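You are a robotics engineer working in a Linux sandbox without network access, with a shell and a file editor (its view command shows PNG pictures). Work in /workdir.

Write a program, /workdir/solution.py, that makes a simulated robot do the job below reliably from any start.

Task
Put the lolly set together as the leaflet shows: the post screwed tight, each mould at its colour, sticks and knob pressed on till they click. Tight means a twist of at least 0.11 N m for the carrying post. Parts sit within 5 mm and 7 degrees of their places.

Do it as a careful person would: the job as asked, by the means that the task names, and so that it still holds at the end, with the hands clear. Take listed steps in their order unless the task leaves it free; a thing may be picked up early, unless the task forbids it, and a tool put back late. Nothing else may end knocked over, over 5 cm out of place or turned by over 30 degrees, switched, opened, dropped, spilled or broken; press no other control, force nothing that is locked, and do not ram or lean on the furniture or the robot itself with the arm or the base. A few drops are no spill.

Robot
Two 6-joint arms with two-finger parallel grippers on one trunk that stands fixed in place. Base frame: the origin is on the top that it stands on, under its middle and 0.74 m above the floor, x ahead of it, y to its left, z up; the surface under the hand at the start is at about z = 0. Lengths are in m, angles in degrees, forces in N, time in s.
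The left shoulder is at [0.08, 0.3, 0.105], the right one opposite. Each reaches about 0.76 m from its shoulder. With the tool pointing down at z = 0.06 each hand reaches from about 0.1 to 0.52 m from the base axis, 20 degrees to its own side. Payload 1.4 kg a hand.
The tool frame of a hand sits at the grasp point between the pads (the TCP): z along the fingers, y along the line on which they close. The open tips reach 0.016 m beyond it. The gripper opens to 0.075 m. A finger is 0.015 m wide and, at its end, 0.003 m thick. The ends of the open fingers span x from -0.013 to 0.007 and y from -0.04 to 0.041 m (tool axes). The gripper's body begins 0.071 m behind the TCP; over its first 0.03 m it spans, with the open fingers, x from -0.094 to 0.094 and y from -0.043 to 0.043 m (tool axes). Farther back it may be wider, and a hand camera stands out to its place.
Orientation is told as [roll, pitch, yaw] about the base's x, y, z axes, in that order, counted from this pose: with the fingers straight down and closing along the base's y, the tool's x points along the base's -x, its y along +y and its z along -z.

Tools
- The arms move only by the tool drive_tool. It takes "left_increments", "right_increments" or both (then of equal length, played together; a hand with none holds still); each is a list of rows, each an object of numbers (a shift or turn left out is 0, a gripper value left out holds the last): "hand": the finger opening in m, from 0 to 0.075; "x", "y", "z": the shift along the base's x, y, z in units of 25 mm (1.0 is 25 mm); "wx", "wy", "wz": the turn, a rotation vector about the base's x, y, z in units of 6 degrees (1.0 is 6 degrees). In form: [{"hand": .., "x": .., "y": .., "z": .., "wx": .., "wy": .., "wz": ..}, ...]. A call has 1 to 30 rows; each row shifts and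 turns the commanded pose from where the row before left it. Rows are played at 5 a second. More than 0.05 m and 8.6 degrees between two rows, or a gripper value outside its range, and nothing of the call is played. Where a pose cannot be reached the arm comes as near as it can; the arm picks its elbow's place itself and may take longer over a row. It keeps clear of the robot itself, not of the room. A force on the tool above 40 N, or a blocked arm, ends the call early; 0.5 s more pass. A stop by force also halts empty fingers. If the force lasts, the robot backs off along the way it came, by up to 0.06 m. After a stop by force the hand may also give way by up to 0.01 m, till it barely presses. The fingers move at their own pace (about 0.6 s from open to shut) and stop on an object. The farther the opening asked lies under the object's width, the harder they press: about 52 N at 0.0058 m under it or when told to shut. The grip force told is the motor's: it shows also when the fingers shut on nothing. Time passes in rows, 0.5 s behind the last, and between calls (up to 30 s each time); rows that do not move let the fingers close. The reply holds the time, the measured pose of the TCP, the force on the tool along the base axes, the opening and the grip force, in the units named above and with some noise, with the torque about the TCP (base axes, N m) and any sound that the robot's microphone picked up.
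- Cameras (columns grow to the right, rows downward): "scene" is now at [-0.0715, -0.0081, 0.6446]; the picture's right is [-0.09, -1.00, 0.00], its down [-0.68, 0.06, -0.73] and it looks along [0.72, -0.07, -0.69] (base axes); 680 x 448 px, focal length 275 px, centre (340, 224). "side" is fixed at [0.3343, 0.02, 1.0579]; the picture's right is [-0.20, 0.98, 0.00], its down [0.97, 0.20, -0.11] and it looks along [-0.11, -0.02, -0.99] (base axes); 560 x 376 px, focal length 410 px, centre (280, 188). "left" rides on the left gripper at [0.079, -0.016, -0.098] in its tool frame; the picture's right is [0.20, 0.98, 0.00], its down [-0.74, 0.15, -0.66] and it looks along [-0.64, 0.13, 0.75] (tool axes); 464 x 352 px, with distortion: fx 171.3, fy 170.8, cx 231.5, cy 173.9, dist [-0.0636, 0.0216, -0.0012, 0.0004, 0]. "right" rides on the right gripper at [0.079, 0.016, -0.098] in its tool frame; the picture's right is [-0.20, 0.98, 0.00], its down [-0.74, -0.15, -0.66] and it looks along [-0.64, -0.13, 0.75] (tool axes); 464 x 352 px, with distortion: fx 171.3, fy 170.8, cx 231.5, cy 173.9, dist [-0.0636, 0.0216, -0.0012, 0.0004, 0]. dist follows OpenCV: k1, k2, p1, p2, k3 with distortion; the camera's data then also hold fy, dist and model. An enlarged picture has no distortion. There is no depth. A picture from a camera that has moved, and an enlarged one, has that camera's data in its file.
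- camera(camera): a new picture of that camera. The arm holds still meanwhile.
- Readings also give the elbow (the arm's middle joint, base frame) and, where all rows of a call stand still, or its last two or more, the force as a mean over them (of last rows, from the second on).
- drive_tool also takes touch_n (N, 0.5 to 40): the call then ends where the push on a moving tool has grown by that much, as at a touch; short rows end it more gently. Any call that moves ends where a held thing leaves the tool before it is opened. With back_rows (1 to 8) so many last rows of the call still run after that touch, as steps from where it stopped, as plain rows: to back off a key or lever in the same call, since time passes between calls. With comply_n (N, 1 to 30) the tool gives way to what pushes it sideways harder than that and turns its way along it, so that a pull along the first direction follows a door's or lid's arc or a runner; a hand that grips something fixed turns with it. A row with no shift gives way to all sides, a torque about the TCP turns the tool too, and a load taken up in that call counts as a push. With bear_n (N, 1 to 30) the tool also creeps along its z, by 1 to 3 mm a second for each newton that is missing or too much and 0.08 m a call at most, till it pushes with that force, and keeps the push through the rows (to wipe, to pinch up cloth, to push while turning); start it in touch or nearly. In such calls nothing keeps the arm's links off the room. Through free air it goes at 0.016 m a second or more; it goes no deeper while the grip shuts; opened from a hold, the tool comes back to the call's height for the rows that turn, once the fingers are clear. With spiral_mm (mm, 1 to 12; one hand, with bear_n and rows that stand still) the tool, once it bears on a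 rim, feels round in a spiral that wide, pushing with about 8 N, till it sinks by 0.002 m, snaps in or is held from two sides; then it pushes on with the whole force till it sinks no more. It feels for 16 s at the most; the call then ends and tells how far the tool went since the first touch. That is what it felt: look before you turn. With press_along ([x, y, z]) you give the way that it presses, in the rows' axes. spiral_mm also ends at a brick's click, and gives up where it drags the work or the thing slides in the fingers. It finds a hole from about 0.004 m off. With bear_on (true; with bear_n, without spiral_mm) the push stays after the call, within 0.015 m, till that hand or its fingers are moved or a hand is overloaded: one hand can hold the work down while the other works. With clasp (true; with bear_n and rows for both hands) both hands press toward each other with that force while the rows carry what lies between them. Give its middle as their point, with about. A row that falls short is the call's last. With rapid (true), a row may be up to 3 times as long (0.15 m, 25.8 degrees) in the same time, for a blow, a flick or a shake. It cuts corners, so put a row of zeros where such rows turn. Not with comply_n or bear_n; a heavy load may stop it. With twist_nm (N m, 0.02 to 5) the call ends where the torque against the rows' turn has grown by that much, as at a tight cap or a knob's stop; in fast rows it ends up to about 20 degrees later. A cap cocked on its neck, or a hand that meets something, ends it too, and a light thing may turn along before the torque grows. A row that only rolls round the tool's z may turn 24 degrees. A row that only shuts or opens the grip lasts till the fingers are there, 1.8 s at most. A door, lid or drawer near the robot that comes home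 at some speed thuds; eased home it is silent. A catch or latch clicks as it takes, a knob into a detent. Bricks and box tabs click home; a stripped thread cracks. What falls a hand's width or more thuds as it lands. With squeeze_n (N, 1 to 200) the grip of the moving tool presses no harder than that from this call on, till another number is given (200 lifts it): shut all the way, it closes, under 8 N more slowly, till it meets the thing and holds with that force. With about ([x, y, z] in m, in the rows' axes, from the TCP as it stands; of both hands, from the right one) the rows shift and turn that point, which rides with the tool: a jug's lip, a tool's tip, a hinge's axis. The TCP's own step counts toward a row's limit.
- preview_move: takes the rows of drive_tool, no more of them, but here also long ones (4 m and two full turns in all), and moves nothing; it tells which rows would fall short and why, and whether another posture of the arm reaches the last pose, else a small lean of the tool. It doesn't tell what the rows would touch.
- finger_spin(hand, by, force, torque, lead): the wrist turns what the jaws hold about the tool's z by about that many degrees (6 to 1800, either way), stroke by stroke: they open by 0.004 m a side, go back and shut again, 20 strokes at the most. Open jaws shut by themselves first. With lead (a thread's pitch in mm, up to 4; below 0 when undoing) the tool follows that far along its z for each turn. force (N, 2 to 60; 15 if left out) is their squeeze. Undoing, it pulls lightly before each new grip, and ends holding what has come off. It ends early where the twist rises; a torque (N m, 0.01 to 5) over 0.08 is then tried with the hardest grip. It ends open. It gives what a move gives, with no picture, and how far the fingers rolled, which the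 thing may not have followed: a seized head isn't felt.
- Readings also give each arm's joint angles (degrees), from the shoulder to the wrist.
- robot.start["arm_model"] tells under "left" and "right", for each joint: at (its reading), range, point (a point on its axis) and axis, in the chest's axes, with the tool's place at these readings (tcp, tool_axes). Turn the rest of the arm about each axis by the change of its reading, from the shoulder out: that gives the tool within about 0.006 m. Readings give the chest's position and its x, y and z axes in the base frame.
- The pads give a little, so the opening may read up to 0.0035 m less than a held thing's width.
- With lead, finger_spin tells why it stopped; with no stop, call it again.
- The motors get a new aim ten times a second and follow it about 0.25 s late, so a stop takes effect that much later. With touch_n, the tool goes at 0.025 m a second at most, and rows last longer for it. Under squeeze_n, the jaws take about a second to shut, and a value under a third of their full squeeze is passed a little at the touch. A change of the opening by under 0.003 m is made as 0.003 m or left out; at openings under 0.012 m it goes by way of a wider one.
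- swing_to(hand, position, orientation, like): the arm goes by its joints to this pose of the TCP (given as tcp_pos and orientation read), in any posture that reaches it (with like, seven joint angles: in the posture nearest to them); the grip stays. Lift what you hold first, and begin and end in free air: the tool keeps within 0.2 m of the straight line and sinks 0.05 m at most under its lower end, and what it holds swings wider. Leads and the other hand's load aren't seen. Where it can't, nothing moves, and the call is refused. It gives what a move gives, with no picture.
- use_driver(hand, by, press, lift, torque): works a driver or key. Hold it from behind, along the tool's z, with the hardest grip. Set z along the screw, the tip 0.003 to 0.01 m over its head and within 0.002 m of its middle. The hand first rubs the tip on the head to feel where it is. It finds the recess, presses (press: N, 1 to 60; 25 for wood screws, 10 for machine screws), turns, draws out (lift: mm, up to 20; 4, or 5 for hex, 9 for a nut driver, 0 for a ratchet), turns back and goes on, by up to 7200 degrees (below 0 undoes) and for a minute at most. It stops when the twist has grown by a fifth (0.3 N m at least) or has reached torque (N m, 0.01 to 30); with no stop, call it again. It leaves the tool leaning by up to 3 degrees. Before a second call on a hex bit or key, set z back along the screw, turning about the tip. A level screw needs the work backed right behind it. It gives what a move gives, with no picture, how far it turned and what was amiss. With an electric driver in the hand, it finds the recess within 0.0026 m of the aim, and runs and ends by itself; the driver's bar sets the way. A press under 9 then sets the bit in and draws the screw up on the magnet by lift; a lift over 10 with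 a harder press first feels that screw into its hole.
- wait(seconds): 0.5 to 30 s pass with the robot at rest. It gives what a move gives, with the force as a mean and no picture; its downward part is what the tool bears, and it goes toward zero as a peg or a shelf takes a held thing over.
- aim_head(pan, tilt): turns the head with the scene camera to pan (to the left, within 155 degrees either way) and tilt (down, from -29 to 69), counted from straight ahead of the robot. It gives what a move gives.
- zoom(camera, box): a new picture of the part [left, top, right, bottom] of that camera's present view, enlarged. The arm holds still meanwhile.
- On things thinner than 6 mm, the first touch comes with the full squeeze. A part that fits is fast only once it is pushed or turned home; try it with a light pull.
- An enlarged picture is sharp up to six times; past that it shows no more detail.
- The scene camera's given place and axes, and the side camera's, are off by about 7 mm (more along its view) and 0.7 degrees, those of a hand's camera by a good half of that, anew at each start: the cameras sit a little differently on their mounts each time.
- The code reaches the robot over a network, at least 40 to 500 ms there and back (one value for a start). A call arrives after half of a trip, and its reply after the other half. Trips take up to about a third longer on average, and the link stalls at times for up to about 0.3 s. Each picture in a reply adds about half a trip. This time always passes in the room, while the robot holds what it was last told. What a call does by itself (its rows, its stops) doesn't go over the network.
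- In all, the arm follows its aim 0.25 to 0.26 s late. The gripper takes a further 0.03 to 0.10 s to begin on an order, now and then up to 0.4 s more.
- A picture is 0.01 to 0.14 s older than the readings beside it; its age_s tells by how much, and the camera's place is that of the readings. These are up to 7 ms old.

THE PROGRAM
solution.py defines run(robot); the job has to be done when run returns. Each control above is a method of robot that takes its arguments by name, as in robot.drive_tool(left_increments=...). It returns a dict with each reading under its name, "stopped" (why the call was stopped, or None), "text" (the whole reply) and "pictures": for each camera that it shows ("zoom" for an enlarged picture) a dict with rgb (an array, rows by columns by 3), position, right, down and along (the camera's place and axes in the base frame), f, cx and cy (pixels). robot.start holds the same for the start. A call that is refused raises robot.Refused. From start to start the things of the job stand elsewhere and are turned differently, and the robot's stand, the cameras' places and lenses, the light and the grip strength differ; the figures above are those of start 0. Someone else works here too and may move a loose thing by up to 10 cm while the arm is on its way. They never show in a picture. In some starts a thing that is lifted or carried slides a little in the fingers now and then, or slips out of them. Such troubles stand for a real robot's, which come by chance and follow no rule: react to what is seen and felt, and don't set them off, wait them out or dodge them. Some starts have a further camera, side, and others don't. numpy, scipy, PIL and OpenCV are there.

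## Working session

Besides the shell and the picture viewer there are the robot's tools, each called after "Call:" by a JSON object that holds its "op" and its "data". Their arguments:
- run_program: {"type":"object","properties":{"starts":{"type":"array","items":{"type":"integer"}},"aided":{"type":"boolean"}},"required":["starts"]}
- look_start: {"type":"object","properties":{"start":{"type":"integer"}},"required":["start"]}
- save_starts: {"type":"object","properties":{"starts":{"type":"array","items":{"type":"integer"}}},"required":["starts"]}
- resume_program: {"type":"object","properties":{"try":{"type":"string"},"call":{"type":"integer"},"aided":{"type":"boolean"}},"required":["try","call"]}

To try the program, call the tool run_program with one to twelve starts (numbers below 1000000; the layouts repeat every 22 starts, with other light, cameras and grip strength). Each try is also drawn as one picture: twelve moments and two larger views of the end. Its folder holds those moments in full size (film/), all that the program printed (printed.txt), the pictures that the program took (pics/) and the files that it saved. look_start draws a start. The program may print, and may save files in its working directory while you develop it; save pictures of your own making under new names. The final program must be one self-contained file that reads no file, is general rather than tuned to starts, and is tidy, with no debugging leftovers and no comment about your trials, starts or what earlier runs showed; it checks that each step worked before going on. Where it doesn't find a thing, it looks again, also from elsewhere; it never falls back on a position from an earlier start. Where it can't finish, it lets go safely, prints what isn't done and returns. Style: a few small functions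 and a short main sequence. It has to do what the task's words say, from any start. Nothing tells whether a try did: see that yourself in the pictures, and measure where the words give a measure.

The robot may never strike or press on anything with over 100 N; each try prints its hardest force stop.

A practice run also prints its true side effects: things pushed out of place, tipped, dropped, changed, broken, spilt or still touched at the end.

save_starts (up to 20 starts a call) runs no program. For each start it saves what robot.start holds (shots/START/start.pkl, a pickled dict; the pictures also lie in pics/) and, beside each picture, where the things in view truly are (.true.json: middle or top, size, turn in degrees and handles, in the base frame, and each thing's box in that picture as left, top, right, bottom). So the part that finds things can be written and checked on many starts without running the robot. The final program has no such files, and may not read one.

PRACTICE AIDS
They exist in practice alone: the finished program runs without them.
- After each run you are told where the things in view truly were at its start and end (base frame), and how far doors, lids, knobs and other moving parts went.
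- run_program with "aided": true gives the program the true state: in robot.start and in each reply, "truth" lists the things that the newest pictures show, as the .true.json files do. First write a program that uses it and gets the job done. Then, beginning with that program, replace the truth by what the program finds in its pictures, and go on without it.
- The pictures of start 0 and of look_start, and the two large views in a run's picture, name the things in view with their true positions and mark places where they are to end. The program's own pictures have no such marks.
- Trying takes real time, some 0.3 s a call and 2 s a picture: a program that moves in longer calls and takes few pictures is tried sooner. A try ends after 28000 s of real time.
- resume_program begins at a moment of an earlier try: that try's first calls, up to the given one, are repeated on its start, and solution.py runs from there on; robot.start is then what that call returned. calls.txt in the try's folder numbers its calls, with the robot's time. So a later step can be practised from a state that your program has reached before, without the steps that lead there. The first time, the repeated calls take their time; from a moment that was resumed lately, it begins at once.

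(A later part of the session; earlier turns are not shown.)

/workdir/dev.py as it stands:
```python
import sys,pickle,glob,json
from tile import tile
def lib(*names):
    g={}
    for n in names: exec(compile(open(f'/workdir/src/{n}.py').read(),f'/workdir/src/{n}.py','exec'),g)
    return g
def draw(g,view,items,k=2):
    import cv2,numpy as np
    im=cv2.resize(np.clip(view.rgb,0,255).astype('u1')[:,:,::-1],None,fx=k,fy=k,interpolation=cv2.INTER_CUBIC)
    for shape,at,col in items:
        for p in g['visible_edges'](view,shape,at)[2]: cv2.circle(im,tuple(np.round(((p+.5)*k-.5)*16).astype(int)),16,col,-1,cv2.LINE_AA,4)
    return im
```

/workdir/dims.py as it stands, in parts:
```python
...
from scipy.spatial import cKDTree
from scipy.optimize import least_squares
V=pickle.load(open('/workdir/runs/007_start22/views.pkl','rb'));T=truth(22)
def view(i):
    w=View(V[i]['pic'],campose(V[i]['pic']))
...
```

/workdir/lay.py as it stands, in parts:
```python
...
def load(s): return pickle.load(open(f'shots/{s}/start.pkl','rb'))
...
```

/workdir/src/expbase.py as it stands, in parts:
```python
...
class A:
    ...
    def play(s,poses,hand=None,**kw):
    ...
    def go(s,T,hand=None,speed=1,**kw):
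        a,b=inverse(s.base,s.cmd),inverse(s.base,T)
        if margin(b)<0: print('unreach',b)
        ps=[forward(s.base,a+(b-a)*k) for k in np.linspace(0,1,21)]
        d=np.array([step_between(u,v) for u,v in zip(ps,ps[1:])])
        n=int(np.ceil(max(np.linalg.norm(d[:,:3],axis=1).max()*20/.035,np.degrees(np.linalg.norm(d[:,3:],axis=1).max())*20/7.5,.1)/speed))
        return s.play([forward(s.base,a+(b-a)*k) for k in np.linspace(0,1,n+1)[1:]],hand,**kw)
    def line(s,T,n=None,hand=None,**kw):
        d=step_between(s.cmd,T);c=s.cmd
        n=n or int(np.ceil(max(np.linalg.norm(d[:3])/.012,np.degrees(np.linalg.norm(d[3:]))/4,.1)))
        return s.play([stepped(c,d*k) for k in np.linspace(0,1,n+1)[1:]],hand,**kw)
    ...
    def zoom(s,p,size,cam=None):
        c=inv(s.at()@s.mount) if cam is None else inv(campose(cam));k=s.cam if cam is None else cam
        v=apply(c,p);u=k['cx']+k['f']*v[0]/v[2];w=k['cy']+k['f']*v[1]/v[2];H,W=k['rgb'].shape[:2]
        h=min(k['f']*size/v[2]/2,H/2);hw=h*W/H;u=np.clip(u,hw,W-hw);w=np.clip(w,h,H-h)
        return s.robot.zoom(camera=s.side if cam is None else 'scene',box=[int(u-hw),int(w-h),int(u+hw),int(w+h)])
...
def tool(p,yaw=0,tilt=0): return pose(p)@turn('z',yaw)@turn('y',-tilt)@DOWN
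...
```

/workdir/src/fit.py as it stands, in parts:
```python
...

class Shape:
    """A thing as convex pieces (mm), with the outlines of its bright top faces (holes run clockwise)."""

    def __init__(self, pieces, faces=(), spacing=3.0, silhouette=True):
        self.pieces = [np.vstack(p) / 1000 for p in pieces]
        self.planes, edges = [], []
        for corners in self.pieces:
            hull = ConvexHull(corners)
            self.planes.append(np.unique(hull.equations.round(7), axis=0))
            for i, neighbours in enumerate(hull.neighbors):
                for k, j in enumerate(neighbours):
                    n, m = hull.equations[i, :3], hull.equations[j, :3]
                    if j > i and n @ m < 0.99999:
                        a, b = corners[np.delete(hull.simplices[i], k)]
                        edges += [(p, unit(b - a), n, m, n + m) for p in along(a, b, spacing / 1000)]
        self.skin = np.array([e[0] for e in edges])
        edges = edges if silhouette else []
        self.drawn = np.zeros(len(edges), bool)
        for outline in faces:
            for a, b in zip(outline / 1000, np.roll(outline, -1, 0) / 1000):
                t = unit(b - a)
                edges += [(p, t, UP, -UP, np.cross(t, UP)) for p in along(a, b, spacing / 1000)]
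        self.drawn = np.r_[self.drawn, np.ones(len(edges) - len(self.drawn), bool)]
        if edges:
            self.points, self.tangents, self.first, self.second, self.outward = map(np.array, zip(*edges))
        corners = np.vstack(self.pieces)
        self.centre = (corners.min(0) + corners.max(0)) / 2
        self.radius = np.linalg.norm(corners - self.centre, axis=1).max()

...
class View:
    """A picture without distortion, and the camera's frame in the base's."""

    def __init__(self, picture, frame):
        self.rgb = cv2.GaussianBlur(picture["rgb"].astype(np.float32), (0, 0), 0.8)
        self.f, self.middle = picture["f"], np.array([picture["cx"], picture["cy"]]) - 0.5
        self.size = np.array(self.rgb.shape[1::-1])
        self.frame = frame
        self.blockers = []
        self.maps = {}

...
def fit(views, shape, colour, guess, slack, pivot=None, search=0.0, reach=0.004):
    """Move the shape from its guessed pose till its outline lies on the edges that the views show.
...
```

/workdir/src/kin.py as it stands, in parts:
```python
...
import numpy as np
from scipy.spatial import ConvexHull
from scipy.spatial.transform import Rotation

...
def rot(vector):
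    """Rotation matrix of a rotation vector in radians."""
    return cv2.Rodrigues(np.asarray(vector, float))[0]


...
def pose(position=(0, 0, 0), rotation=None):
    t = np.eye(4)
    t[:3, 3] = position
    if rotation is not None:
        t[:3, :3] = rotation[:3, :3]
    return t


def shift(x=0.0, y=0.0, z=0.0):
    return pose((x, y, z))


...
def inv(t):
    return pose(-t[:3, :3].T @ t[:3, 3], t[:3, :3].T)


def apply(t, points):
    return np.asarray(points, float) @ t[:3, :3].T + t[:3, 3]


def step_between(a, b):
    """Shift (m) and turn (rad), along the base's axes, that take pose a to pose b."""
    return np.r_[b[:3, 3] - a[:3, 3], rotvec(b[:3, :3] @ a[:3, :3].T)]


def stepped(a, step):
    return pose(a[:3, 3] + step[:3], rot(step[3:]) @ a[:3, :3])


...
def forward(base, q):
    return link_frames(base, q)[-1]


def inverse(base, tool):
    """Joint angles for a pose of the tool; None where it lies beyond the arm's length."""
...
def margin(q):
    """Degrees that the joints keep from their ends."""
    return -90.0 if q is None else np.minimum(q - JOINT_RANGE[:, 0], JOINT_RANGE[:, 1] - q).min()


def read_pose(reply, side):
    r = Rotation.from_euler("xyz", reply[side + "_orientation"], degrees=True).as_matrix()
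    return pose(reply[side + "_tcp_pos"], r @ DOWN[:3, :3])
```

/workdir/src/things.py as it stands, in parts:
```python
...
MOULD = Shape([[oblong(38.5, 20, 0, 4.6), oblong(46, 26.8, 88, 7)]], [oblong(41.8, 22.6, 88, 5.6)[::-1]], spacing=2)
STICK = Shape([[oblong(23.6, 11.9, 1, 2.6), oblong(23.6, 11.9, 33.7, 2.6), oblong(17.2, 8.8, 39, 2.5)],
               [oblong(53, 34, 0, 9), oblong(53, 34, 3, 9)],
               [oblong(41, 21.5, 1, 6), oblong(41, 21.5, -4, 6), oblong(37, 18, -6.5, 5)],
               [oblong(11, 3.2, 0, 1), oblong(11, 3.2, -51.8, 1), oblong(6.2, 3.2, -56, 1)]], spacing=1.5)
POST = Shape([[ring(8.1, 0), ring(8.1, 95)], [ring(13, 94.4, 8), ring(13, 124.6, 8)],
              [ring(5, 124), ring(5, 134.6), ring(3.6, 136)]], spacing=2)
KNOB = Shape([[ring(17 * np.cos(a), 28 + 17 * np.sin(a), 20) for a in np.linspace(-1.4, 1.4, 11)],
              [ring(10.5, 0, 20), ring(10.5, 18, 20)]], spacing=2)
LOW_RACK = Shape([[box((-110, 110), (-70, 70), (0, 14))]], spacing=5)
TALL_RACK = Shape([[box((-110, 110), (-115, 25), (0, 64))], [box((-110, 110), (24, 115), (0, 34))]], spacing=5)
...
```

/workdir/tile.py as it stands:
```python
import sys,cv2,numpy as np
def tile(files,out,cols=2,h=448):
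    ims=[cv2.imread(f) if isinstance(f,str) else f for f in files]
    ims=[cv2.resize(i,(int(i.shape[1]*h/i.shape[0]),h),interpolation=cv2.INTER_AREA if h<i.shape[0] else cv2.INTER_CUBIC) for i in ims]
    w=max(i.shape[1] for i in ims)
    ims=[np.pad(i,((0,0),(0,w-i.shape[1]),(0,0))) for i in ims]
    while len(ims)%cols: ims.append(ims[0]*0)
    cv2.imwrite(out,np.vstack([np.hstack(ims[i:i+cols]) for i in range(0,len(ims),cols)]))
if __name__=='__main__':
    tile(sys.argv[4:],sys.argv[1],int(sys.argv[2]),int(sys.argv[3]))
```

View /tmp/a.png

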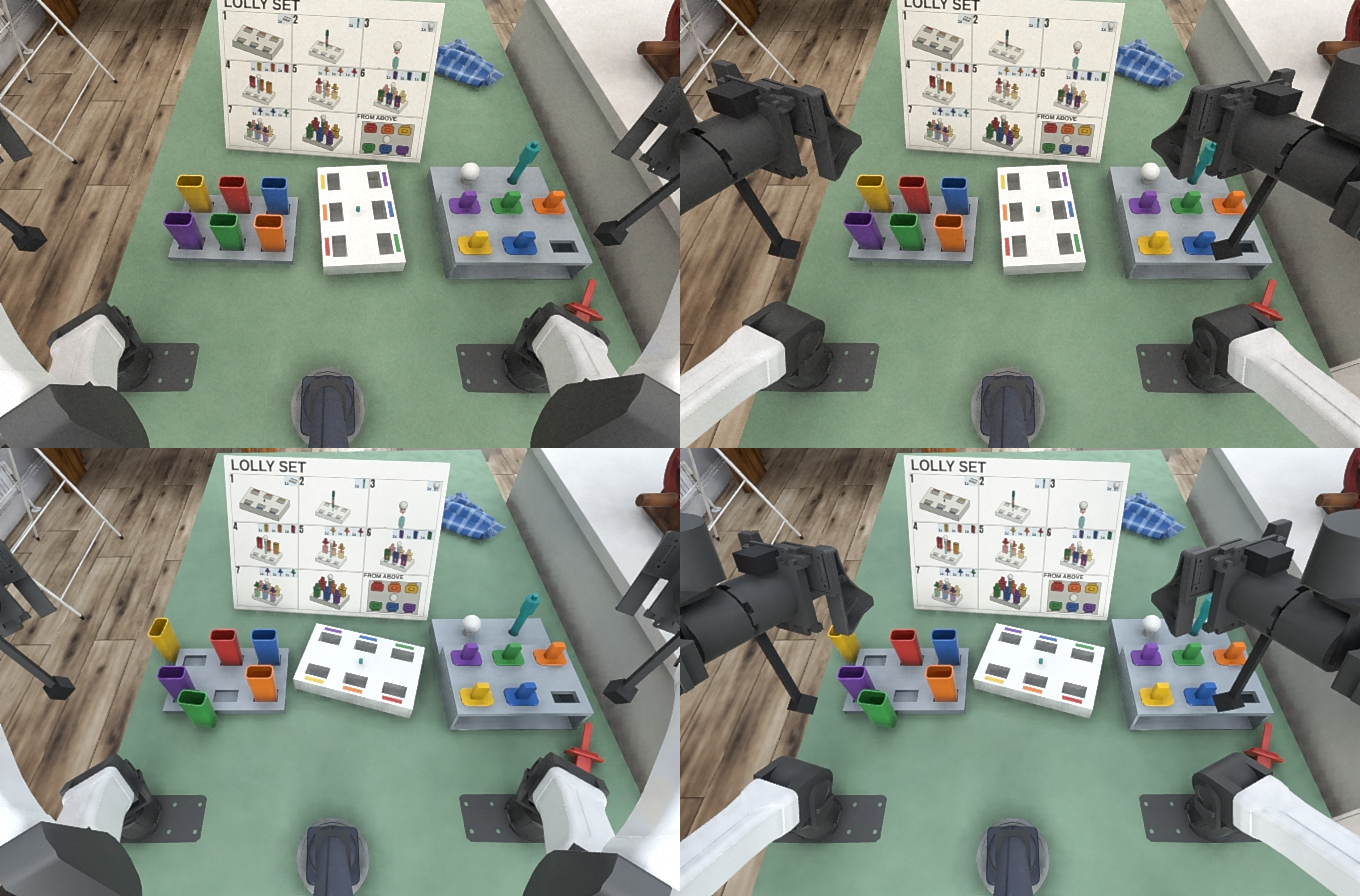

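```bash
cd /workdir
cat > src/exp5.py <<'E'
def run(robot):
    out=[];rng=np.random.default_rng(0)
    a=A(robot,'right');robot.aim_head(pan=0,tilt=55)
    a.line(tool((.38,-.29,.2),0,25))
    def rec(tag):
        r=a.r;out.append(dict(tag=tag,cmd=inverse(a.base,a.cmd),q=a.q(),F=r['right_wrist_force'],M=r['right_moment'],t=r['time'],j=r['right_joint angles']))
    for k,T in enumerate([tool((.35,-.05,.22),30,40),tool((.25,-.05,.2),70,50),tool((.4,-.2,.25),-20,60)]):
        a.go(T);rec(('go',k));q0=inverse(a.base,T)
        for i in range(24):
            q=q0+rng.uniform(-1,1,6)*(2.0 if i<12 else 1.0)
            a.play([forward(a.base,q)]);rec(('step',k))
            if i%6==0:
                a.r=robot.wait(seconds=2);rec(('wait',k))
    pickle.dump(out,open('log.pkl','wb'))
E
cat src/kin.py src/expbase.py src/exp5.py > solution.py
```

```text
(no output)
```

Call:
{"op": "run_program", "data": {"starts": [1,9]}}

```text
start 1: the program crashed; ended at 10 s after 6 calls; force stops 0; side effects: none; picture: runs/009_start1/film.png
truly, at the start (base frame, m): lolly stand middle [0.388, -0.01, 0.023], turned 101.0 degrees; red lolly mould middle [0.401, 0.262, 0.049], turned -94.0 degrees; orange lolly mould middle [0.316, 0.193, 0.049], turned -94.0 degrees; yellow lolly mould middle [0.405, 0.336, 0.049], turned -94.0 degrees; green lolly mould middle [0.321, 0.267, 0.049], turned -94.0 degrees; blue lolly mould middle [0.396, 0.188, 0.049], turned -94.0 degrees; purple lolly mould middle [0.325, 0.341, 0.049], turned -94.0 degrees; carrying post middle [0.439, -0.333, 0.072], turned -91.0 degrees; ball knob middle [0.441, -0.243, 0.056], turned -91.0 degrees; red lolly stick middle [0.276, -0.359, 0.056], turned -91.0 degrees; orange lolly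 stick middle [0.356, -0.361, 0.056], turned -91.0 degrees; yellow lolly stick middle [0.279, -0.211, 0.056], turned -91.0 degrees; green lolly stick middle [0.357, -0.287, 0.056], turned -91.0 degrees; blue lolly stick middle [0.277, -0.285, 0.056], turned -91.0 degrees; purple lolly stick middle [0.359, -0.213, 0.056], turned -91.0 degrees; tall drainer middle [0.362, -0.287, 0.032], turned -91.0 degrees
truly, at the end (base frame, m): lolly stand middle [0.388, -0.01, 0.023], turned 101.0 degrees; red lolly mould middle [0.401, 0.262, 0.049], turned -94.0 degrees; orange lolly mould middle [0.316, 0.193, 0.049], turned -94.0 degrees; yellow lolly mould middle [0.405, 0.336, 0.049], turned -94.0 degrees; green lolly mould middle [0.321, 0.267, 0.049], turned -94.0 degrees; blue lolly mould middle [0.396, 0.188, 0.049], turned -94.0 degrees; purple lolly mould middle [0.325, 0.341, 0.049], turned -94.0 degrees; carrying post middle [0.439, -0.333, 0.072], turned -91.0 degrees; ball knob middle [0.441, -0.243, 0.056], turned -91.0 degrees; red lolly stick middle [0.276, -0.359, 0.056], turned -91.0 degrees; orange lolly stick middle [0.356, -0.361, 0.056], turned -91.0 degrees; yellow lolly stick middle [0.279, -0.211, 0.056], turned -91.0 degrees; green lolly stick middle [0.357, -0.287, 0.056], turned -91.0 degrees; blue lolly stick middle [0.277, -0.285, 0.056], turned -91.0 degrees; purple lolly stick middle [0.359, -0.213, 0.056], turned -91.0 degrees; low drainer middle [0.361, 0.264, 0.007], turned -94.0 degrees
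Traceback (most recent call last):
  File "solution.py", line 172, in run
    a.play([forward(a.base,q)]);rec(('step',k))
    ~~~~~~^^^^^^^^^^^^^^^^^^^^^
  File "solution.py", line 138, in play
    s.r=s.robot.drive_tool(**{s.side+'_increments':rows},**kw)
        ~~~~~~~~~~~~~~~~~~^^^^^^^^^^^^^^^^^^^^^^^^^^^^^^^^^^^^
Refused: row 1 steps farther than a row can; nothing moved

start 9: the program crashed; ended at 10 s after 6 calls; force stops 0; side effects: none; picture: runs/009_start9/film.png
truly, at the start (base frame, m): lolly stand middle [0.33, -0.001, 0.023], turned 1.0 degrees; red lolly mould middle [0.389, 0.229, 0.049], turned -92.0 degrees; orange lolly mould middle [0.307, 0.157, 0.049], turned -92.0 degrees; yellow lolly mould middle [0.391, 0.303, 0.049], turned -92.0 degrees; green lolly mould middle [0.309, 0.231, 0.049], turned -92.0 degrees; blue lolly mould middle [0.387, 0.155, 0.049], turned -92.0 degrees; purple lolly mould middle [0.311, 0.305, 0.049], turned -92.0 degrees; carrying post middle [0.442, -0.307, 0.072], turned -94.0 degrees; ball knob middle [0.448, -0.217, 0.056], turned -94.0 degrees; red lolly stick middle [0.277, -0.324, 0.056], turned -94.0 degrees; orange lolly stick middle [0.357, -0.33, 0.056], turned -94.0 degrees; yellow lolly stick middle [0.288, -0.177, 0.056], turned -94.0 degrees; green lolly stick middle [0.362, -0.256, 0.056], turned -94.0 degrees; blue lolly stick middle [0.282, -0.25, 0.056], turned -94.0 degrees; purple lolly stick middle [0.368, -0.182, 0.056], turned -94.0 degrees; tall drainer middle [0.367, -0.257, 0.032], turned -94.0 degrees
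truly, at the end (base frame, m): lolly stand middle [0.33, -0.001, 0.023], turned 1.0 degrees; red lolly mould middle [0.389, 0.229, 0.049], turned -92.0 degrees; orange lolly mould middle [0.307, 0.157, 0.049], turned -92.0 degrees; yellow lolly mould middle [0.391, 0.303, 0.049], turned -92.0 degrees; green lolly mould middle [0.309, 0.231, 0.049], turned -92.0 degrees; blue lolly mould middle [0.387, 0.155, 0.049], turned -92.0 degrees; purple lolly mould middle [0.311, 0.305, 0.049], turned -92.0 degrees; carrying post middle [0.442, -0.307, 0.072], turned -94.0 degrees; ball knob middle [0.448, -0.217, 0.056], turned -94.0 degrees; red lolly stick middle [0.277, -0.324, 0.056], turned -94.0 degrees; orange lolly stick middle [0.357, -0.33, 0.056], turned -94.0 degrees; yellow lolly stick middle [0.288, -0.177, 0.056], turned -94.0 degrees; green lolly stick middle [0.362, -0.256, 0.056], turned -94.0 degrees; blue lolly stick middle [0.282, -0.25, 0.056], turned -94.0 degrees; purple lolly stick middle [0.368, -0.182, 0.056], turned -94.0 degrees; low drainer middle [0.349, 0.23, 0.007], turned -92.0 degrees
Traceback (most recent call last):
  File "solution.py", line 172, in run
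    a.play([forward(a.base,q)]);rec(('step',k))
    ~~~~~~^^^^^^^^^^^^^^^^^^^^^
  File "solution.py", line 138, in play
    s.r=s.robot.drive_tool(**{s.side+'_increments':rows},**kw)
        ~~~~~~~~~~~~~~~~~~^^^^^^^^^^^^^^^^^^^^^^^^^^^^^^^^^^^^
Refused: row 1 steps farther than a row can; nothing moved
```

```bash
cd /workdir; sed -i 's/a.play(\[forward(a.base,q)\]);/a.go(forward(a.base,q));/' src/exp5.py; cat src/kin.py src/expbase.py src/exp5.py > solution.py
```

```text
(no output)
```

Call:
{"op": "run_program", "data": {"starts": [1]}}

```text
start 1: the program ran to its end; ended at 116 s after 89 calls; force stops 0; side effects: none; picture: runs/010_start1/film.png
truly, at the start (base frame, m): lolly stand middle [0.388, -0.01, 0.023], turned 101.0 degrees; red lolly mould middle [0.401, 0.262, 0.049], turned -94.0 degrees; orange lolly mould middle [0.316, 0.193, 0.049], turned -94.0 degrees; yellow lolly mould middle [0.405, 0.336, 0.049], turned -94.0 degrees; green lolly mould middle [0.321, 0.267, 0.049], turned -94.0 degrees; blue lolly mould middle [0.396, 0.188, 0.049], turned -94.0 degrees; purple lolly mould middle [0.325, 0.341, 0.049], turned -94.0 degrees; carrying post middle [0.439, -0.333, 0.072], turned -91.0 degrees; ball knob middle [0.441, -0.243, 0.056], turned -91.0 degrees; red lolly stick middle [0.276, -0.359, 0.056], turned -91.0 degrees; orange lolly stick middle [0.356, -0.361, 0.056], turned -91.0 degrees; yellow lolly stick middle [0.279, -0.211, 0.056], turned -91.0 degrees; green lolly stick middle [0.357, -0.287, 0.056], turned -91.0 degrees; blue lolly stick middle [0.277, -0.285, 0.056], turned -91.0 degrees; purple lolly stick middle [0.359, -0.213, 0.056], turned -91.0 degrees; tall drainer middle [0.362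, -0.287, 0.032], turned -91.0 degrees
truly, at the end (base frame, m): lolly stand middle [0.388, -0.01, 0.023], turned 101.0 degrees; red lolly mould middle [0.401, 0.262, 0.049], turned -94.0 degrees; orange lolly mould middle [0.316, 0.193, 0.049], turned -94.0 degrees; yellow lolly mould middle [0.405, 0.336, 0.049], turned -94.0 degrees; green lolly mould middle [0.321, 0.267, 0.049], turned -94.0 degrees; blue lolly mould middle [0.396, 0.188, 0.049], turned -94.0 degrees; purple lolly mould middle [0.325, 0.341, 0.049], turned -94.0 degrees; carrying post middle [0.439, -0.333, 0.072], turned -91.0 degrees; ball knob middle [0.441, -0.243, 0.056], turned -91.0 degrees; red lolly stick middle [0.276, -0.359, 0.056], turned -91.0 degrees; orange lolly stick middle [0.356, -0.361, 0.056], turned -91.0 degrees; yellow lolly stick middle [0.279, -0.211, 0.056], turned -91.0 degrees; green lolly stick middle [0.357, -0.287, 0.056], turned -91.0 degrees; blue lolly stick middle [0.277, -0.285, 0.056], turned -91.0 degrees; purple lolly stick middle [0.359, -0.213, 0.056], turned -91.0 degrees; low drainer middle [0.361, 0.264, 0.007], turned -94.0 degrees
```

```bash
cd /workdir; cat > /tmp/an.py <<'E'
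import sys;sys.path[:0]=['/workdir']
from dev import *
g=lib('kin','expbase');globals().update(g)
L=pickle.load(open('runs/010_start1/log.pkl','rb'))
base=shift(.06,-.3)
def jac(q):
    T=forward(base,q);return np.array([step_between(T,forward(base,q+.01*e))/np.radians(.01) for e in np.eye(6)]).T
prev=None
for o in L[:30]:
    if prev is not None: print(o['tag'][0],'dq',o['q']-prev['q'],'cmd-q',o['cmd']-o['q'],'tau',jac(o['q']).T@np.r_[o['F'],o['M']])
    prev=o
E=np.array([o['cmd']-o['q'] for o in L]);Tq=np.array([jac(o['q']).T@np.r_[o['F'],o['M']] for o in L]);K=np.array([o['tag'][1] for o in L])
for k in range(3):
  for j in range(6):
    p=np.polyfit(E[K==k,j],Tq[K==k,j],1);print(k,j,p,np.std(Tq[K==k,j]-np.polyval(p,E[K==k,j])).round(3),'range',np.percentile(E[K==k,j],[3,15,85,97]))
E
python /tmp/an.py
```

```text
step dq [ 0.7  -0.03 -1.28 -1.61  1.49  1.47] cmd-q [ 0.06 -0.38 -0.81 -0.71  0.13  0.33] tau [-0.06  0.65  0.91  0.47 -0.   -0.03]
wait dq [ 0.04 -0.03 -0.01 -0.05  0.05  0.01] cmd-q [ 0.02 -0.35 -0.8  -0.66  0.09  0.32] tau [-0.04  0.17  0.47  0.38 -0.02 -0.05]
step dq [-0.05  0.55  1.07  2.25  0.03 -2.84] cmd-q [-0.05  0.94  0.14  0.77  0.06 -0.49] tau [-0.35 -0.45 -0.6  -0.3   0.14 -0.02]
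step dq [ 0.73 -1.29  0.99 -1.9   0.07  1.48] cmd-q [ 0.22 -0.55 -0.11 -0.37  0.19  0.19] tau [-0.41 -0.13 -0.73 -0.59  0.17 -0.04]
step dq [-1.74  0.35 -1.89 -0.39 -0.42  0.39] cmd-q [-0.26  0.66 -1.03 -0.19 -0.17  0.22] tau [-0.23  0.27  1.02  0.82  0.07 -0.02]
step dq [ 0.74  0.32  2.47  2.49  0.09 -0.06] cmd-q [ 0.26  0.18  0.38  0.75 -0.2   0.29] tau [-0.38  0.17  0.82  0.62  0.14 -0.08]
step dq [ 0.13  0.02 -2.46  0.02 -0.82 -0.86] cmd-q [ 0.42  0.18 -0.61 -0.31 -0.02 -0.21] tau [-0.2   0.76  1.61  1.06  0.05 -0.01]
step dq [-0.25  1.46  2.3  -1.49  0.14 -0.04] cmd-q [-0.15  0.73  0.28 -0.27  0.02 -0.13] tau [ 0.35 -0.11  0.18  0.24 -0.18  0.07]
wait dq [-0.02  0.12 -0.05  0.13 -0.05  0.01] cmd-q [-0.12  0.61  0.33 -0.4   0.07 -0.13] tau [ 0.08 -0.16 -0.25 -0.12 -0.01  0.  ]
step dq [ 0.03 -0.95 -1.37  1.92 -1.13  0.6 ] cmd-q [ 0.27 -0.65 -0.46 -0.19 -0.17  0.47] tau [ 0.08 -0.39 -1.12 -0.76  0.04 -0.01]
step dq [-1.4   0.35  0.75 -2.13  2.04 -1.68] cmd-q [-0.37  0.98  0.36 -0.67  0.38 -0.11] tau [ 0.41 -0.51 -0.51 -0.14 -0.18  0.06]
step dq [ 0.72 -1.45  0.02  0.98 -1.67  0.03] cmd-q [-0.08 -0.3  -1.    0.58 -0.53 -0.16] tau [-0.25  0.61  0.27 -0.15  0.11 -0.06]
step dq [ 0.07 -0.05 -1.44  0.04 -0.04  2.06] cmd-q [ 0.12 -0.06 -1.   -0.32 -0.22  0.25] tau [-0.1   0.59  0.65  0.28  0.05 -0.03]
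step dq [-0.36  1.86 -0.03 -1.5   0.73  0.84] cmd-q [-0.34  1.06  0.12 -0.72  0.37  0.44] tau [ 0.54 -0.24  0.    0.2  -0.22  0.02]
step dq [ 0.43  0.01  0.08  0.62 -0.08 -0.16] cmd-q [ 0.32  0.19  0.58  0.09  0.18 -0.12] tau [ 0.02 -0.67 -0.89 -0.45 -0.01  0.05]
wait dq [ 0.08  0.01  0.06 -0.03  0.15  0.06] cmd-q [ 0.24  0.19  0.52  0.13  0.03 -0.18] tau [ 0.04 -0.39 -0.51 -0.28 -0.02  0.03]
step dq [ 1.1  -0.28  1.04  0.04 -0.14 -0.33] cmd-q [ 0.15 -0.53 -0.    0.23 -0.01 -0.27] tau [-0.17  0.05  0.16  0.09  0.08  0.03]
step dq [-0.4  -0.07  0.1   0.51 -0.4  -0.15] cmd-q [-0.52  0.09 -0.19  0.59 -0.44 -0.23] tau [ 0.27  0.07  0.06 -0.02 -0.13  0.07]
step dq [ 0.35  0.22 -0.74 -0.04  0.84  0.19] cmd-q [ 0.15  0.33 -0.85  0.49  0.45  0.04] tau [-0.24  0.61  1.41  0.93  0.07 -0.07]
step dq [-1.03  0.16 -0.06  0.15 -0.29 -1.  ] cmd-q [-0.37  0.18  0.96  0.26 -0.26 -0.42] tau [ 0.38 -0.56 -0.49 -0.13 -0.15  0.07]
step dq [ 0.37 -0.03  0.04 -0.05 -0.24  0.43] cmd-q [ 0.57  0.12 -0.33 -0.26 -0.1   0.55] tau [-0.29  0.33  1.09  0.82  0.12 -0.09]
step dq [-0.84 -0.01  0.14 -0.84  0.15 -1.28] cmd-q [-0.12 -0.26  0.23 -0.44  0.31 -0.  ] tau [ 0.16  0.21  0.06 -0.07 -0.1   0.01]
wait dq [-0.01 -0.09  0.11 -0.11  0.08  0.06] cmd-q [-0.11 -0.17  0.12 -0.33  0.23 -0.06] tau [ 0.04  0.04 -0.15 -0.17 -0.04  0.01]
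step dq [ 0.82 -0.16  0.46 -0.09  0.05 -0.11] cmd-q [ 0.51 -0.45  0.29 -0.16  0.43  0.15] tau [-0.49 -0.07 -0.18 -0.1   0.2  -0.06]
step dq [-0.3  -0.03  0.04  0.31 -0.57  0.27] cmd-q [-0.02 -0.58  0.32  0.51 -0.17  0.23] tau [-0.33  0.13  0.14  0.04  0.13 -0.05]
step dq [ 0.75 -0.14 -1.11  0.17  0.29  0.58] cmd-q [ 0.32 -0.85 -0.25 -0.21  0.19  0.28] tau [-0.25 -0.01 -0.43 -0.38  0.08 -0.04]
step dq [ 0.07 -0.04 -0.06 -0.03  0.4   0.19] cmd-q [ 0.1  -0.14  0.14  0.07  0.25  0.24] tau [-0.28 -0.3  -0.6  -0.36  0.13 -0.05]
step dq [ 0.32 -0.09  0.18  0.12  0.05 -0.33] cmd-q [ 0.08 -0.43  0.49  0.31  0.26 -0.39] tau [-0.3  -0.4  -1.34 -1.01  0.15  0.  ]
go dq [  0.82 -22.2   27.34 -12.3  -26.85 -26.08] cmd-q [ 0.19 -0.73  0.87 -0.64 -0.86 -0.43] tau [-0.22 -0.41 -1.17 -0.69  0.11 -0.01]
0 0 [-0.69 -0.05] 0.202 range [-0.39 -0.24  0.31  0.52]
0 1 [-0.15  0.01] 0.377 range [-0.68 -0.51  0.65  0.99]
0 2 [-0.82 -0.04] 0.581 range [-1.01 -0.81  0.38  0.64]
0 3 [-0.1   0.02] 0.488 range [-0.71 -0.44  0.51  0.75]
0 4 [0.   0.03] 0.117 range [-0.46 -0.19  0.35  0.43]
0 5 [-0.1  -0.01] 0.041 range [-0.43 -0.23  0.31  0.48]
1 0 [-0.39 -0.01] 0.213 range [-0.79 -0.27  0.47  0.63]
1 1 [-0.17 -0.06] 0.399 range [-0.92 -0.72  0.31  0.67]
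1 2 [-1.    0.07] 0.484 range [-0.79 -0.56  0.86  1.23]
1 3 [0.37 0.02] 0.422 range [-0.68 -0.62  0.38  0.52]
1 4 [0.12 0.03] 0.121 range [-0.87 -0.67  0.37  0.68]
1 5 [-0.03  0.01] 0.037 range [-0.48 -0.31  0.4   0.5 ]
2 0 [-0.33 -0.08] 0.33 range [-0.82 -0.47  0.22  0.57]
2 1 [-0.05  0.1 ] 0.313 range [-1.09 -0.72  0.33  0.49]
2 2 [-0.86  0.3 ] 0.486 range [-0.57 -0.4   0.83  1.12]
2 3 [0.2  0.16] 0.408 range [-0.87 -0.64  0.34  0.52]
2 4 [-0.   -0.02] 0.121 range [-0.59 -0.51  0.48  0.81]
2 5 [-0.02 -0.02] 0.071 range [-0.9  -0.67  0.25  0.61]
```

```bash
cd /workdir; ls /tmp/*.pkl; python calib.py 1 9 | grep 'off+grav '; cat src/exp2.py | head -40; python - <<'E'
import pickle
d=pickle.load(open('/workdir/shots/3/start.pkl','rb'))
print(d.keys()); p=d['pictures']['right']; print({k:v for k,v in p.items() if k!='rgb'})
E
```

```text
/tmp/cal1.pkl
/tmp/cal9.pkl
1 left 28 off+grav rms [0.83 0.86 0.8  0.14 0.14 0.15] off [-0.81 -0.8  -3.6  -0.34  0.22  2.06] mnt [ 2.1   0.78 -1.47  0.11  0.14  0.12] g [ 0.    0.08  0.52 -0.66  0.09 -0.02] [0. 0. 0. 0. 0. 0.]
1 right 28 off+grav rms [0.82 1.07 0.82 0.16 0.11 0.19] off [ 0.76 -0.43 -3.55  0.86  0.9  -0.18] mnt [ 1.04  3.42 -8.01  0.24 -0.13 -0.15] g [ 0.    0.06  0.48 -0.93 -0.34  0.02] [0. 0. 0. 0. 0. 0.]
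9 left 27 off+grav rms [1.1  1.52 0.9  0.19 0.16 0.17] off [ 0.06  1.41 -6.4   3.92 -0.89  3.03] mnt [-0.85  3.7  -6.24  0.07  0.1   0.19] g [-0.   -0.08  0.69 -0.53 -0.4   0.38] [0. 0. 0. 0. 0. 0.]
9 right 14 off+grav rms [2.08 3.07 1.52 0.52 0.25 0.2 ] off [-1.18  2.92 -9.64  6.    2.59 -3.11] mnt [ 2.87 -1.12 -2.34  0.39 -0.41 -0.52] g [ 0.   -0.24  1.29 -0.39 -1.61  0.23] [0. 0. 0. 0. 0. 0.]
def run(robot):
    rng=np.random.default_rng(0)
    T={t['name']:t for t in robot.start['truth']} if isinstance(robot.start['truth'],list) else robot.start['truth']
    S=true_pose(T['lolly stand']);out=[]
    arms={s:A(robot,s) for s in('left','right')}
    for s,a in arms.items():
        sg=1 if s=='left' else -1
        a.line(tool((.38,sg*.29,.2),0,25));a.go(tool((.3,sg*.28,.26),0,30))
    def snap(a,name,p,size):
        r=a.zoom(p,size);out.append(dict(name=name,side=a.side,pic=r['pictures']['zoom'],tool=a.at(),cmd=a.cmd,width=a.r[a.side+'_width'],truth=r.get('truth')))
    for s,a in arms.items():
        sg=1 if s=='left' else -1;n=0
        while n<22:
            p=(rng.uniform(.15,.4),sg*rng.uniform(-.08,.25),rng.uniform(.17,.27))
            t=tool(p,rng.uniform(-150,150),rng.uniform(-10,50))@turn('x',rng.uniform(-15,15))
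            if margin(inverse(a.base,t))<6: continue
            v=apply(inv(t@a.mount),apply(S,(0,0,.046)))
            if v[2]<.1 or abs(v[0]/v[2])>.6 or not -.75<v[1]/v[2]<-.15: continue
            q0,q1=inverse(a.base,a.cmd),inverse(a.base,t)
            if min(apply(forward(a.base,q0+(q1-q0)*k),[(0,0,.016),(.09,0,-.09)])[:,2].min() for k in np.linspace(0,1,9))<.135: continue
            a.go(t);n+=1
            snap(a,'stand',apply(S,(0,0,.046)),.27)
        a.go(tool((.28,sg*.1,.2),0,40))
        q0=inverse(a.base,a.cmd)
        for mode,amp,hold in (('none',0,1),('a',1.2,1),('b',2.,1),('c',1.2,2),('d',.8,2)):
            E=[]
            for k in range(6):
                a.play([forward(a.base,q0+rng.choice([-2,2],6)),forward(a.base,q0)] +([forward(a.base,q0+amp*f*(-1)**i*np.array([1,1,-1,1,1,1])) for i,f in enumerate(np.linspace(1,.2,10)) for _ in range(hold)] if amp else [])+[forward(a.base,q0)])
                E.append(np.r_[a.q()-q0,(a.at()-a.cmd)[:3,3]*1000])
                if mode=='none': snap(a,'stand',apply(S,(0,0,.046)),.27)
            print(s,mode,'mean',np.mean(E,0),'sd',np.std(E,0))
        a.go(tool((.3,sg*.28,.26),0,30))
        for w in (.075,.03,0):
            a.play([a.cmd]*4,hand=w);snap(a,'tips',apply(a.at(),(0,0,0)),.09)
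        a.play([a.cmd]*4,hand=.075)
    pickle.dump(out,open('views.pkl','wb'))
dict_keys(['stopped', 'text', 'time', 'left_tcp_pos', 'left_orientation', 'left_wrist_force', 'left_moment', 'left_width', 'left_grasp_force', 'left_joint angles', 'left_elbow', 'right_tcp_pos', 'right_orientation', 'right_wrist_force', 'right_moment', 'right_width', 'right_grasp_force', 'right_joint angles', 'right_elbow', 'chest position', 'chest axes', 'head pan, tilt', 'pictures', 'arm_model'])
{'position': array([ 0.3186, -0.2801,  0.2258]), 'right': array([ 2.054e-01,  9.787e-01, -5.000e-04]), 'down': array([ 0.7522, -0.1576,  0.6398]), 'along': array([ 0.6262, -0.1319, -0.7685]), 'f': 171.3, 'cx': 231.5, 'cy': 173.9, 'fy': 170.8, 'dist': array([-0.0636,  0.0216, -0.0012,  0.0004,  0.    ]), 'model': 'radial', 'age_s': 0.028}
```

```bash
cd /workdir; python - <<'E'
import re
s=open('src/fit.py').read()
s=s.replace('''        self.skin = np.array([e[0] for e in edges])
''','')
s=s.replace('''        self.planes, edges = [], []
        for corners in self.pieces:
            hull = ConvexHull(corners)
''','''        self.planes, edges, skin = [], [], []
        for corners in self.pieces:
            hull = ConvexHull(corners)
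            skin += [dotted(corners[triangle], spacing / 1500) for triangle in hull.simplices]
''')
s=s.replace('''        edges = edges if silhouette else []
''','''        self.skin = thinned(np.vstack(skin), max(spacing, 3) / 1000)
        edges = edges if silhouette else []
''')
s=s.replace('''class Shape:''','''def dotted(triangle, spacing):
    n = int(np.linalg.norm(triangle - np.roll(triangle, 1, 0), axis=1).max() / spacing) + 1
    i, j = np.triu_indices(n + 1)
    return np.c_[i, j - i, n - j] / n @ triangle


def thinned(points, spacing):
    return points[np.unique(np.round(points / spacing), axis=0, return_index=True)[1]]


class Shape:''')
s=s.replace('''    def __init__(self, picture, frame):
        self.rgb = cv2.GaussianBlur(picture["rgb"].astype(np.float32), (0, 0), 0.8)''','''    def __init__(self, picture, frame, white=1.0):
        self.rgb = cv2.GaussianBlur((picture["rgb"] / white).astype(np.float32), (0, 0), 0.8)''')
open('src/fit.py','w').write(s)
s=open('src/kin.py').read()
s=s.replace("from scipy.spatial import ConvexHull\n","from scipy.optimize import least_squares\nfrom scipy.spatial import ConvexHull, cKDTree\n")
open('src/kin.py','w').write(s)
E
cat > src/arm.py <<'E'

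# ---------------------------------------------------------------- an arm, its camera and its errors

PARK = np.array([35, -45, 125, 40, 0, 0], float)
SHAKE = np.array([1.0, 1.2, -1.2, 1.2, 1.0, 1.0])
# Offsets of the joints, their flex under gravity, and shift and turn of the camera: what to expect, give or take.
ERRORS = np.r_[np.zeros(6), 0, 0.5, -0.5, 0, np.zeros(6)]
ERROR_SPREAD = np.r_[1.5, 2, 4, 3, 2, 2, 0.2, 0.3, 0.5, 0.5, 4, 4, 5, 0.3, 0.3, 0.3]


class Trouble(Exception):
    """A step did not work out."""


def camera_frame(picture):
    return pose(picture["position"], np.array([picture["right"], picture["down"], picture["along"]]).T)


def bent(q, errors):
    """By how many degrees the joints truly differ from their readings q."""
    lean = np.radians(q[1:4].sum() - 180)
    pitch = -1.37 * np.sin(lean)
    elbow = 4.57 * np.cos(np.radians(q[1] + q[2] - 103.8)) + pitch
    shoulder = 7.43 * np.sin(np.radians(q[1])) + elbow
    side = 0.5 * np.cos(lean) * np.sin(np.radians(q[4]))
    return errors[:6] + np.r_[0, errors[6:10] * (shoulder, elbow, pitch, side), 0]


def zoom_box(picture, frame, points, border=0.15):
    """The part of a camera's picture that shows the points."""
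    size = np.array(picture["rgb"].shape[1::-1])
    p = apply(inv(frame), points)
    p = p[:, :2] / np.maximum(p[:, 2:], 0.02)
    p = p * (1 - 0.05 * np.minimum((p ** 2).sum(1, keepdims=True), 2)) * picture["f"] + (picture["cx"], picture["cy"])
    half = size / 2 * np.clip((1 + 2 * border) * (np.ptp(p, axis=0) / size).max(), 1 / 6, 1)
    middle = np.clip((p.min(0) + p.max(0)) / 2, half, size - half)
    return [int(round(v)) for v in np.r_[middle - half, middle + half]]


class Arm:
    """One arm. Its poses are true ones: the errors of its readings are taken off."""

    def __init__(self, robot, side):
        self.robot, self.side = robot, side
        self.base = shift(0.06, 0.3 if side == "left" else -0.3)
        self.reply, self.order = robot.start, read_pose(robot.start, side)
        self.lens = robot.start["pictures"][side]
        self.mount = inv(self.order) @ camera_frame(self.lens)
        self.errors, self.white = ERRORS.copy(), 1.0
        self.opening, self.heard = 0.075, ""

    def joints(self):
        return inverse(self.base, read_pose(self.reply, self.side))

    def width(self):
        return self.reply[self.side + "_width"]

    def tool(self, q=None, errors=None):
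        q = self.joints() if q is None else q
        return forward(self.base, q + bent(q, self.errors if errors is None else errors))

    def eye(self, q=None, errors=None):
        e = self.errors if errors is None else errors
        return self.tool(q, e) @ self.mount @ pose(e[10:13] / 1000, rot(np.radians(e[13:])))

    def solve(self, tool, least=2.0):
        """The readings at which the tool is truly at this pose; None where it cannot get."""
        true = inverse(self.base, tool)
        if margin(true) < least:
            return None
        q = true - bent(true - bent(true, self.errors), self.errors)
        return q if margin(q) >= least else None

    def need(self, tool):
        q = self.solve(tool, 0.0)
        if q is None:
            raise Trouble("a pose is out of the %s arm's reach" % self.side)
        return q

    def drive(self, rows, **options):
        self.reply = self.robot.drive_tool(**{self.side + "_increments": rows}, **options)
        self.heard += self.reply["text"]
        if self.reply["stopped"] or any("out of reach" in key for key in self.reply):
            self.order = read_pose(self.reply, self.side)
            raise Trouble("the %s arm was held up: %s" % (self.side, self.reply["stopped"] or "out of reach"))

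    def play(self, postures, **options):
        """Run through joint postures, one a row."""
        rows = []
        for q in postures:
            step = step_between(self.order, forward(self.base, q))
            parts = int(max(np.linalg.norm(step[:3]) / 0.045, np.linalg.norm(step[3:]) / 0.14)) + 1
            values = np.r_[step[:3] / 0.025, np.degrees(step[3:]) / 6] / parts
            rows += [dict(zip(("x", "y", "z", "wx", "wy", "wz"), values.tolist()))] * parts
            self.order = stepped(self.order, step)
        for first in range(0, len(rows), 30):
            self.drive(rows[first:first + 30], **options)

    def swing(self, goal, pace=1.0):
        """Go by the joints to a posture, starting and ending gently."""
        start = inverse(self.base, self.order)
        step = step_between(self.order, forward(self.base, goal))
        rows = int(max(np.abs(goal - start).max() / 4, np.linalg.norm(step[:3]) / 0.02) / pace) + 2
        self.play([start + (goal - start) * (1 - np.cos(np.pi * k / rows)) / 2 for k in range(1, rows + 1)])

    def slide(self, tool, pace=0.005, shake=0.0):
        """Go straight to a pose, so many metres a row. Shaking frees the joints from their friction."""
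        start = self.tool(inverse(self.base, self.order))
        step = step_between(start, tool)
        rows = int(max(np.linalg.norm(step[:3]), 0.15 * np.linalg.norm(step[3:])) / pace) + 1
        line = [self.need(stepped(start, step * k / rows)) for k in range(1, rows + 1)]
        sizes = np.r_[np.ones(rows), np.linspace(0.9, 0.3, 6), 0] * shake if shake else np.zeros(rows)
        self.play([line[min(k, rows - 1)] + SHAKE * size * (-1) ** k for k, size in enumerate(sizes)])

    def settle(self, tool, within=0.0007):
        """Come to rest at a pose in free air, as closely as the joints' friction lets the arm."""
        for _ in range(4):
            goal = self.need(tool)
            self.play([goal + SHAKE * size * (-1) ** k for k, size in enumerate(np.r_[np.linspace(1, 0.2, 10), 0])])
            self.order = read_pose(self.reply, self.side)
            miss = step_between(self.tool(), tool)
            if np.linalg.norm(miss[:3]) + 0.06 * np.linalg.norm(miss[3:]) < within + 0.0003:
                break

    def grip(self, opening, force=200):
        self.opening = opening
        self.drive([{"hand": opening}] + [{}] * 3, squeeze_n=force)

    def snap(self, points, border=0.15):
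        """An enlarged picture of the points, and the joint readings at which it was taken."""
        box_ = zoom_box(self.lens, self.eye(), points, border)
        picture = self.robot.zoom(camera=self.side, box=box_)["pictures"]["zoom"]
        return picture, inverse(self.base, camera_frame(picture) @ inv(self.mount))

    def look(self, points, border=0.15):
        picture, q = self.snap(points, border)
        return View(picture, self.eye(q), self.white)
E
python - <<'E'
import pickle,glob
v=pickle.load(open('/workdir/runs/006_start1/views.pkl','rb'))
for o in v[:3]+v[-2:]:
    p=o['pic'];print({k:v for k,v in p.items() if k!='rgb'})
import sys;sys.path[:0]=['/workdir']
from dev import *
import time;t=time.time();g=lib('kin','fit','things','arm');print(time.time()-t,[len(g[n].skin) for n in 'STAND MOULD STICK POST KNOB LOW_RACK TALL_RACK'.split()])
E
```

```text
{'position': array([0.1093, 0.3064, 0.264 ]), 'right': array([0.8679, 0.4962, 0.023 ]), 'down': array([ 0.0257, -0.0908,  0.9955]), 'along': array([ 0.496 , -0.8635, -0.0916]), 'f': 541.6, 'cx': 129.5, 'cy': 414.5, 'age_s': 0.023}
{'position': array([0.1567, 0.2892, 0.2681]), 'right': array([ 0.3057,  0.9024, -0.3037]), 'down': array([0.4684, 0.1351, 0.8732]), 'along': array([ 0.8289, -0.4092, -0.3813]), 'f': 498.3, 'cx': 406.1, 'cy': 344.0, 'age_s': 0.028}
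{'position': array([0.3029, 0.0905, 0.2422]), 'right': array([ 0.7968,  0.5932, -0.1148]), 'down': array([ 0.3359, -0.2769,  0.9003]), 'along': array([ 0.5023, -0.7559, -0.42  ]), 'f': 250.6, 'cx': 193.5, 'cy': 267.6, 'age_s': 0.026}
{'position': array([ 0.1873, -0.2621,  0.3039]), 'right': array([0.1845, 0.9779, 0.0977]), 'down': array([ 0.3142, -0.1529,  0.937 ]), 'along': array([ 0.9312, -0.1421, -0.3354]), 'f': 483.6, 'cx': 232.1, 'cy': 196.9, 'age_s': 0.02}
{'position': array([ 0.1872, -0.2623,  0.3041]), 'right': array([0.1821, 0.9784, 0.0979]), 'down': array([ 0.3144, -0.1523,  0.937 ]), 'along': array([ 0.9316, -0.1399, -0.3353]), 'f': 483.6, 'cx': 232.1, 'cy': 196.9, 'age_s': 0.037}
1.1591894626617432 [7287, 1486, 1142, 1326, 716, 2898, 6432]
```

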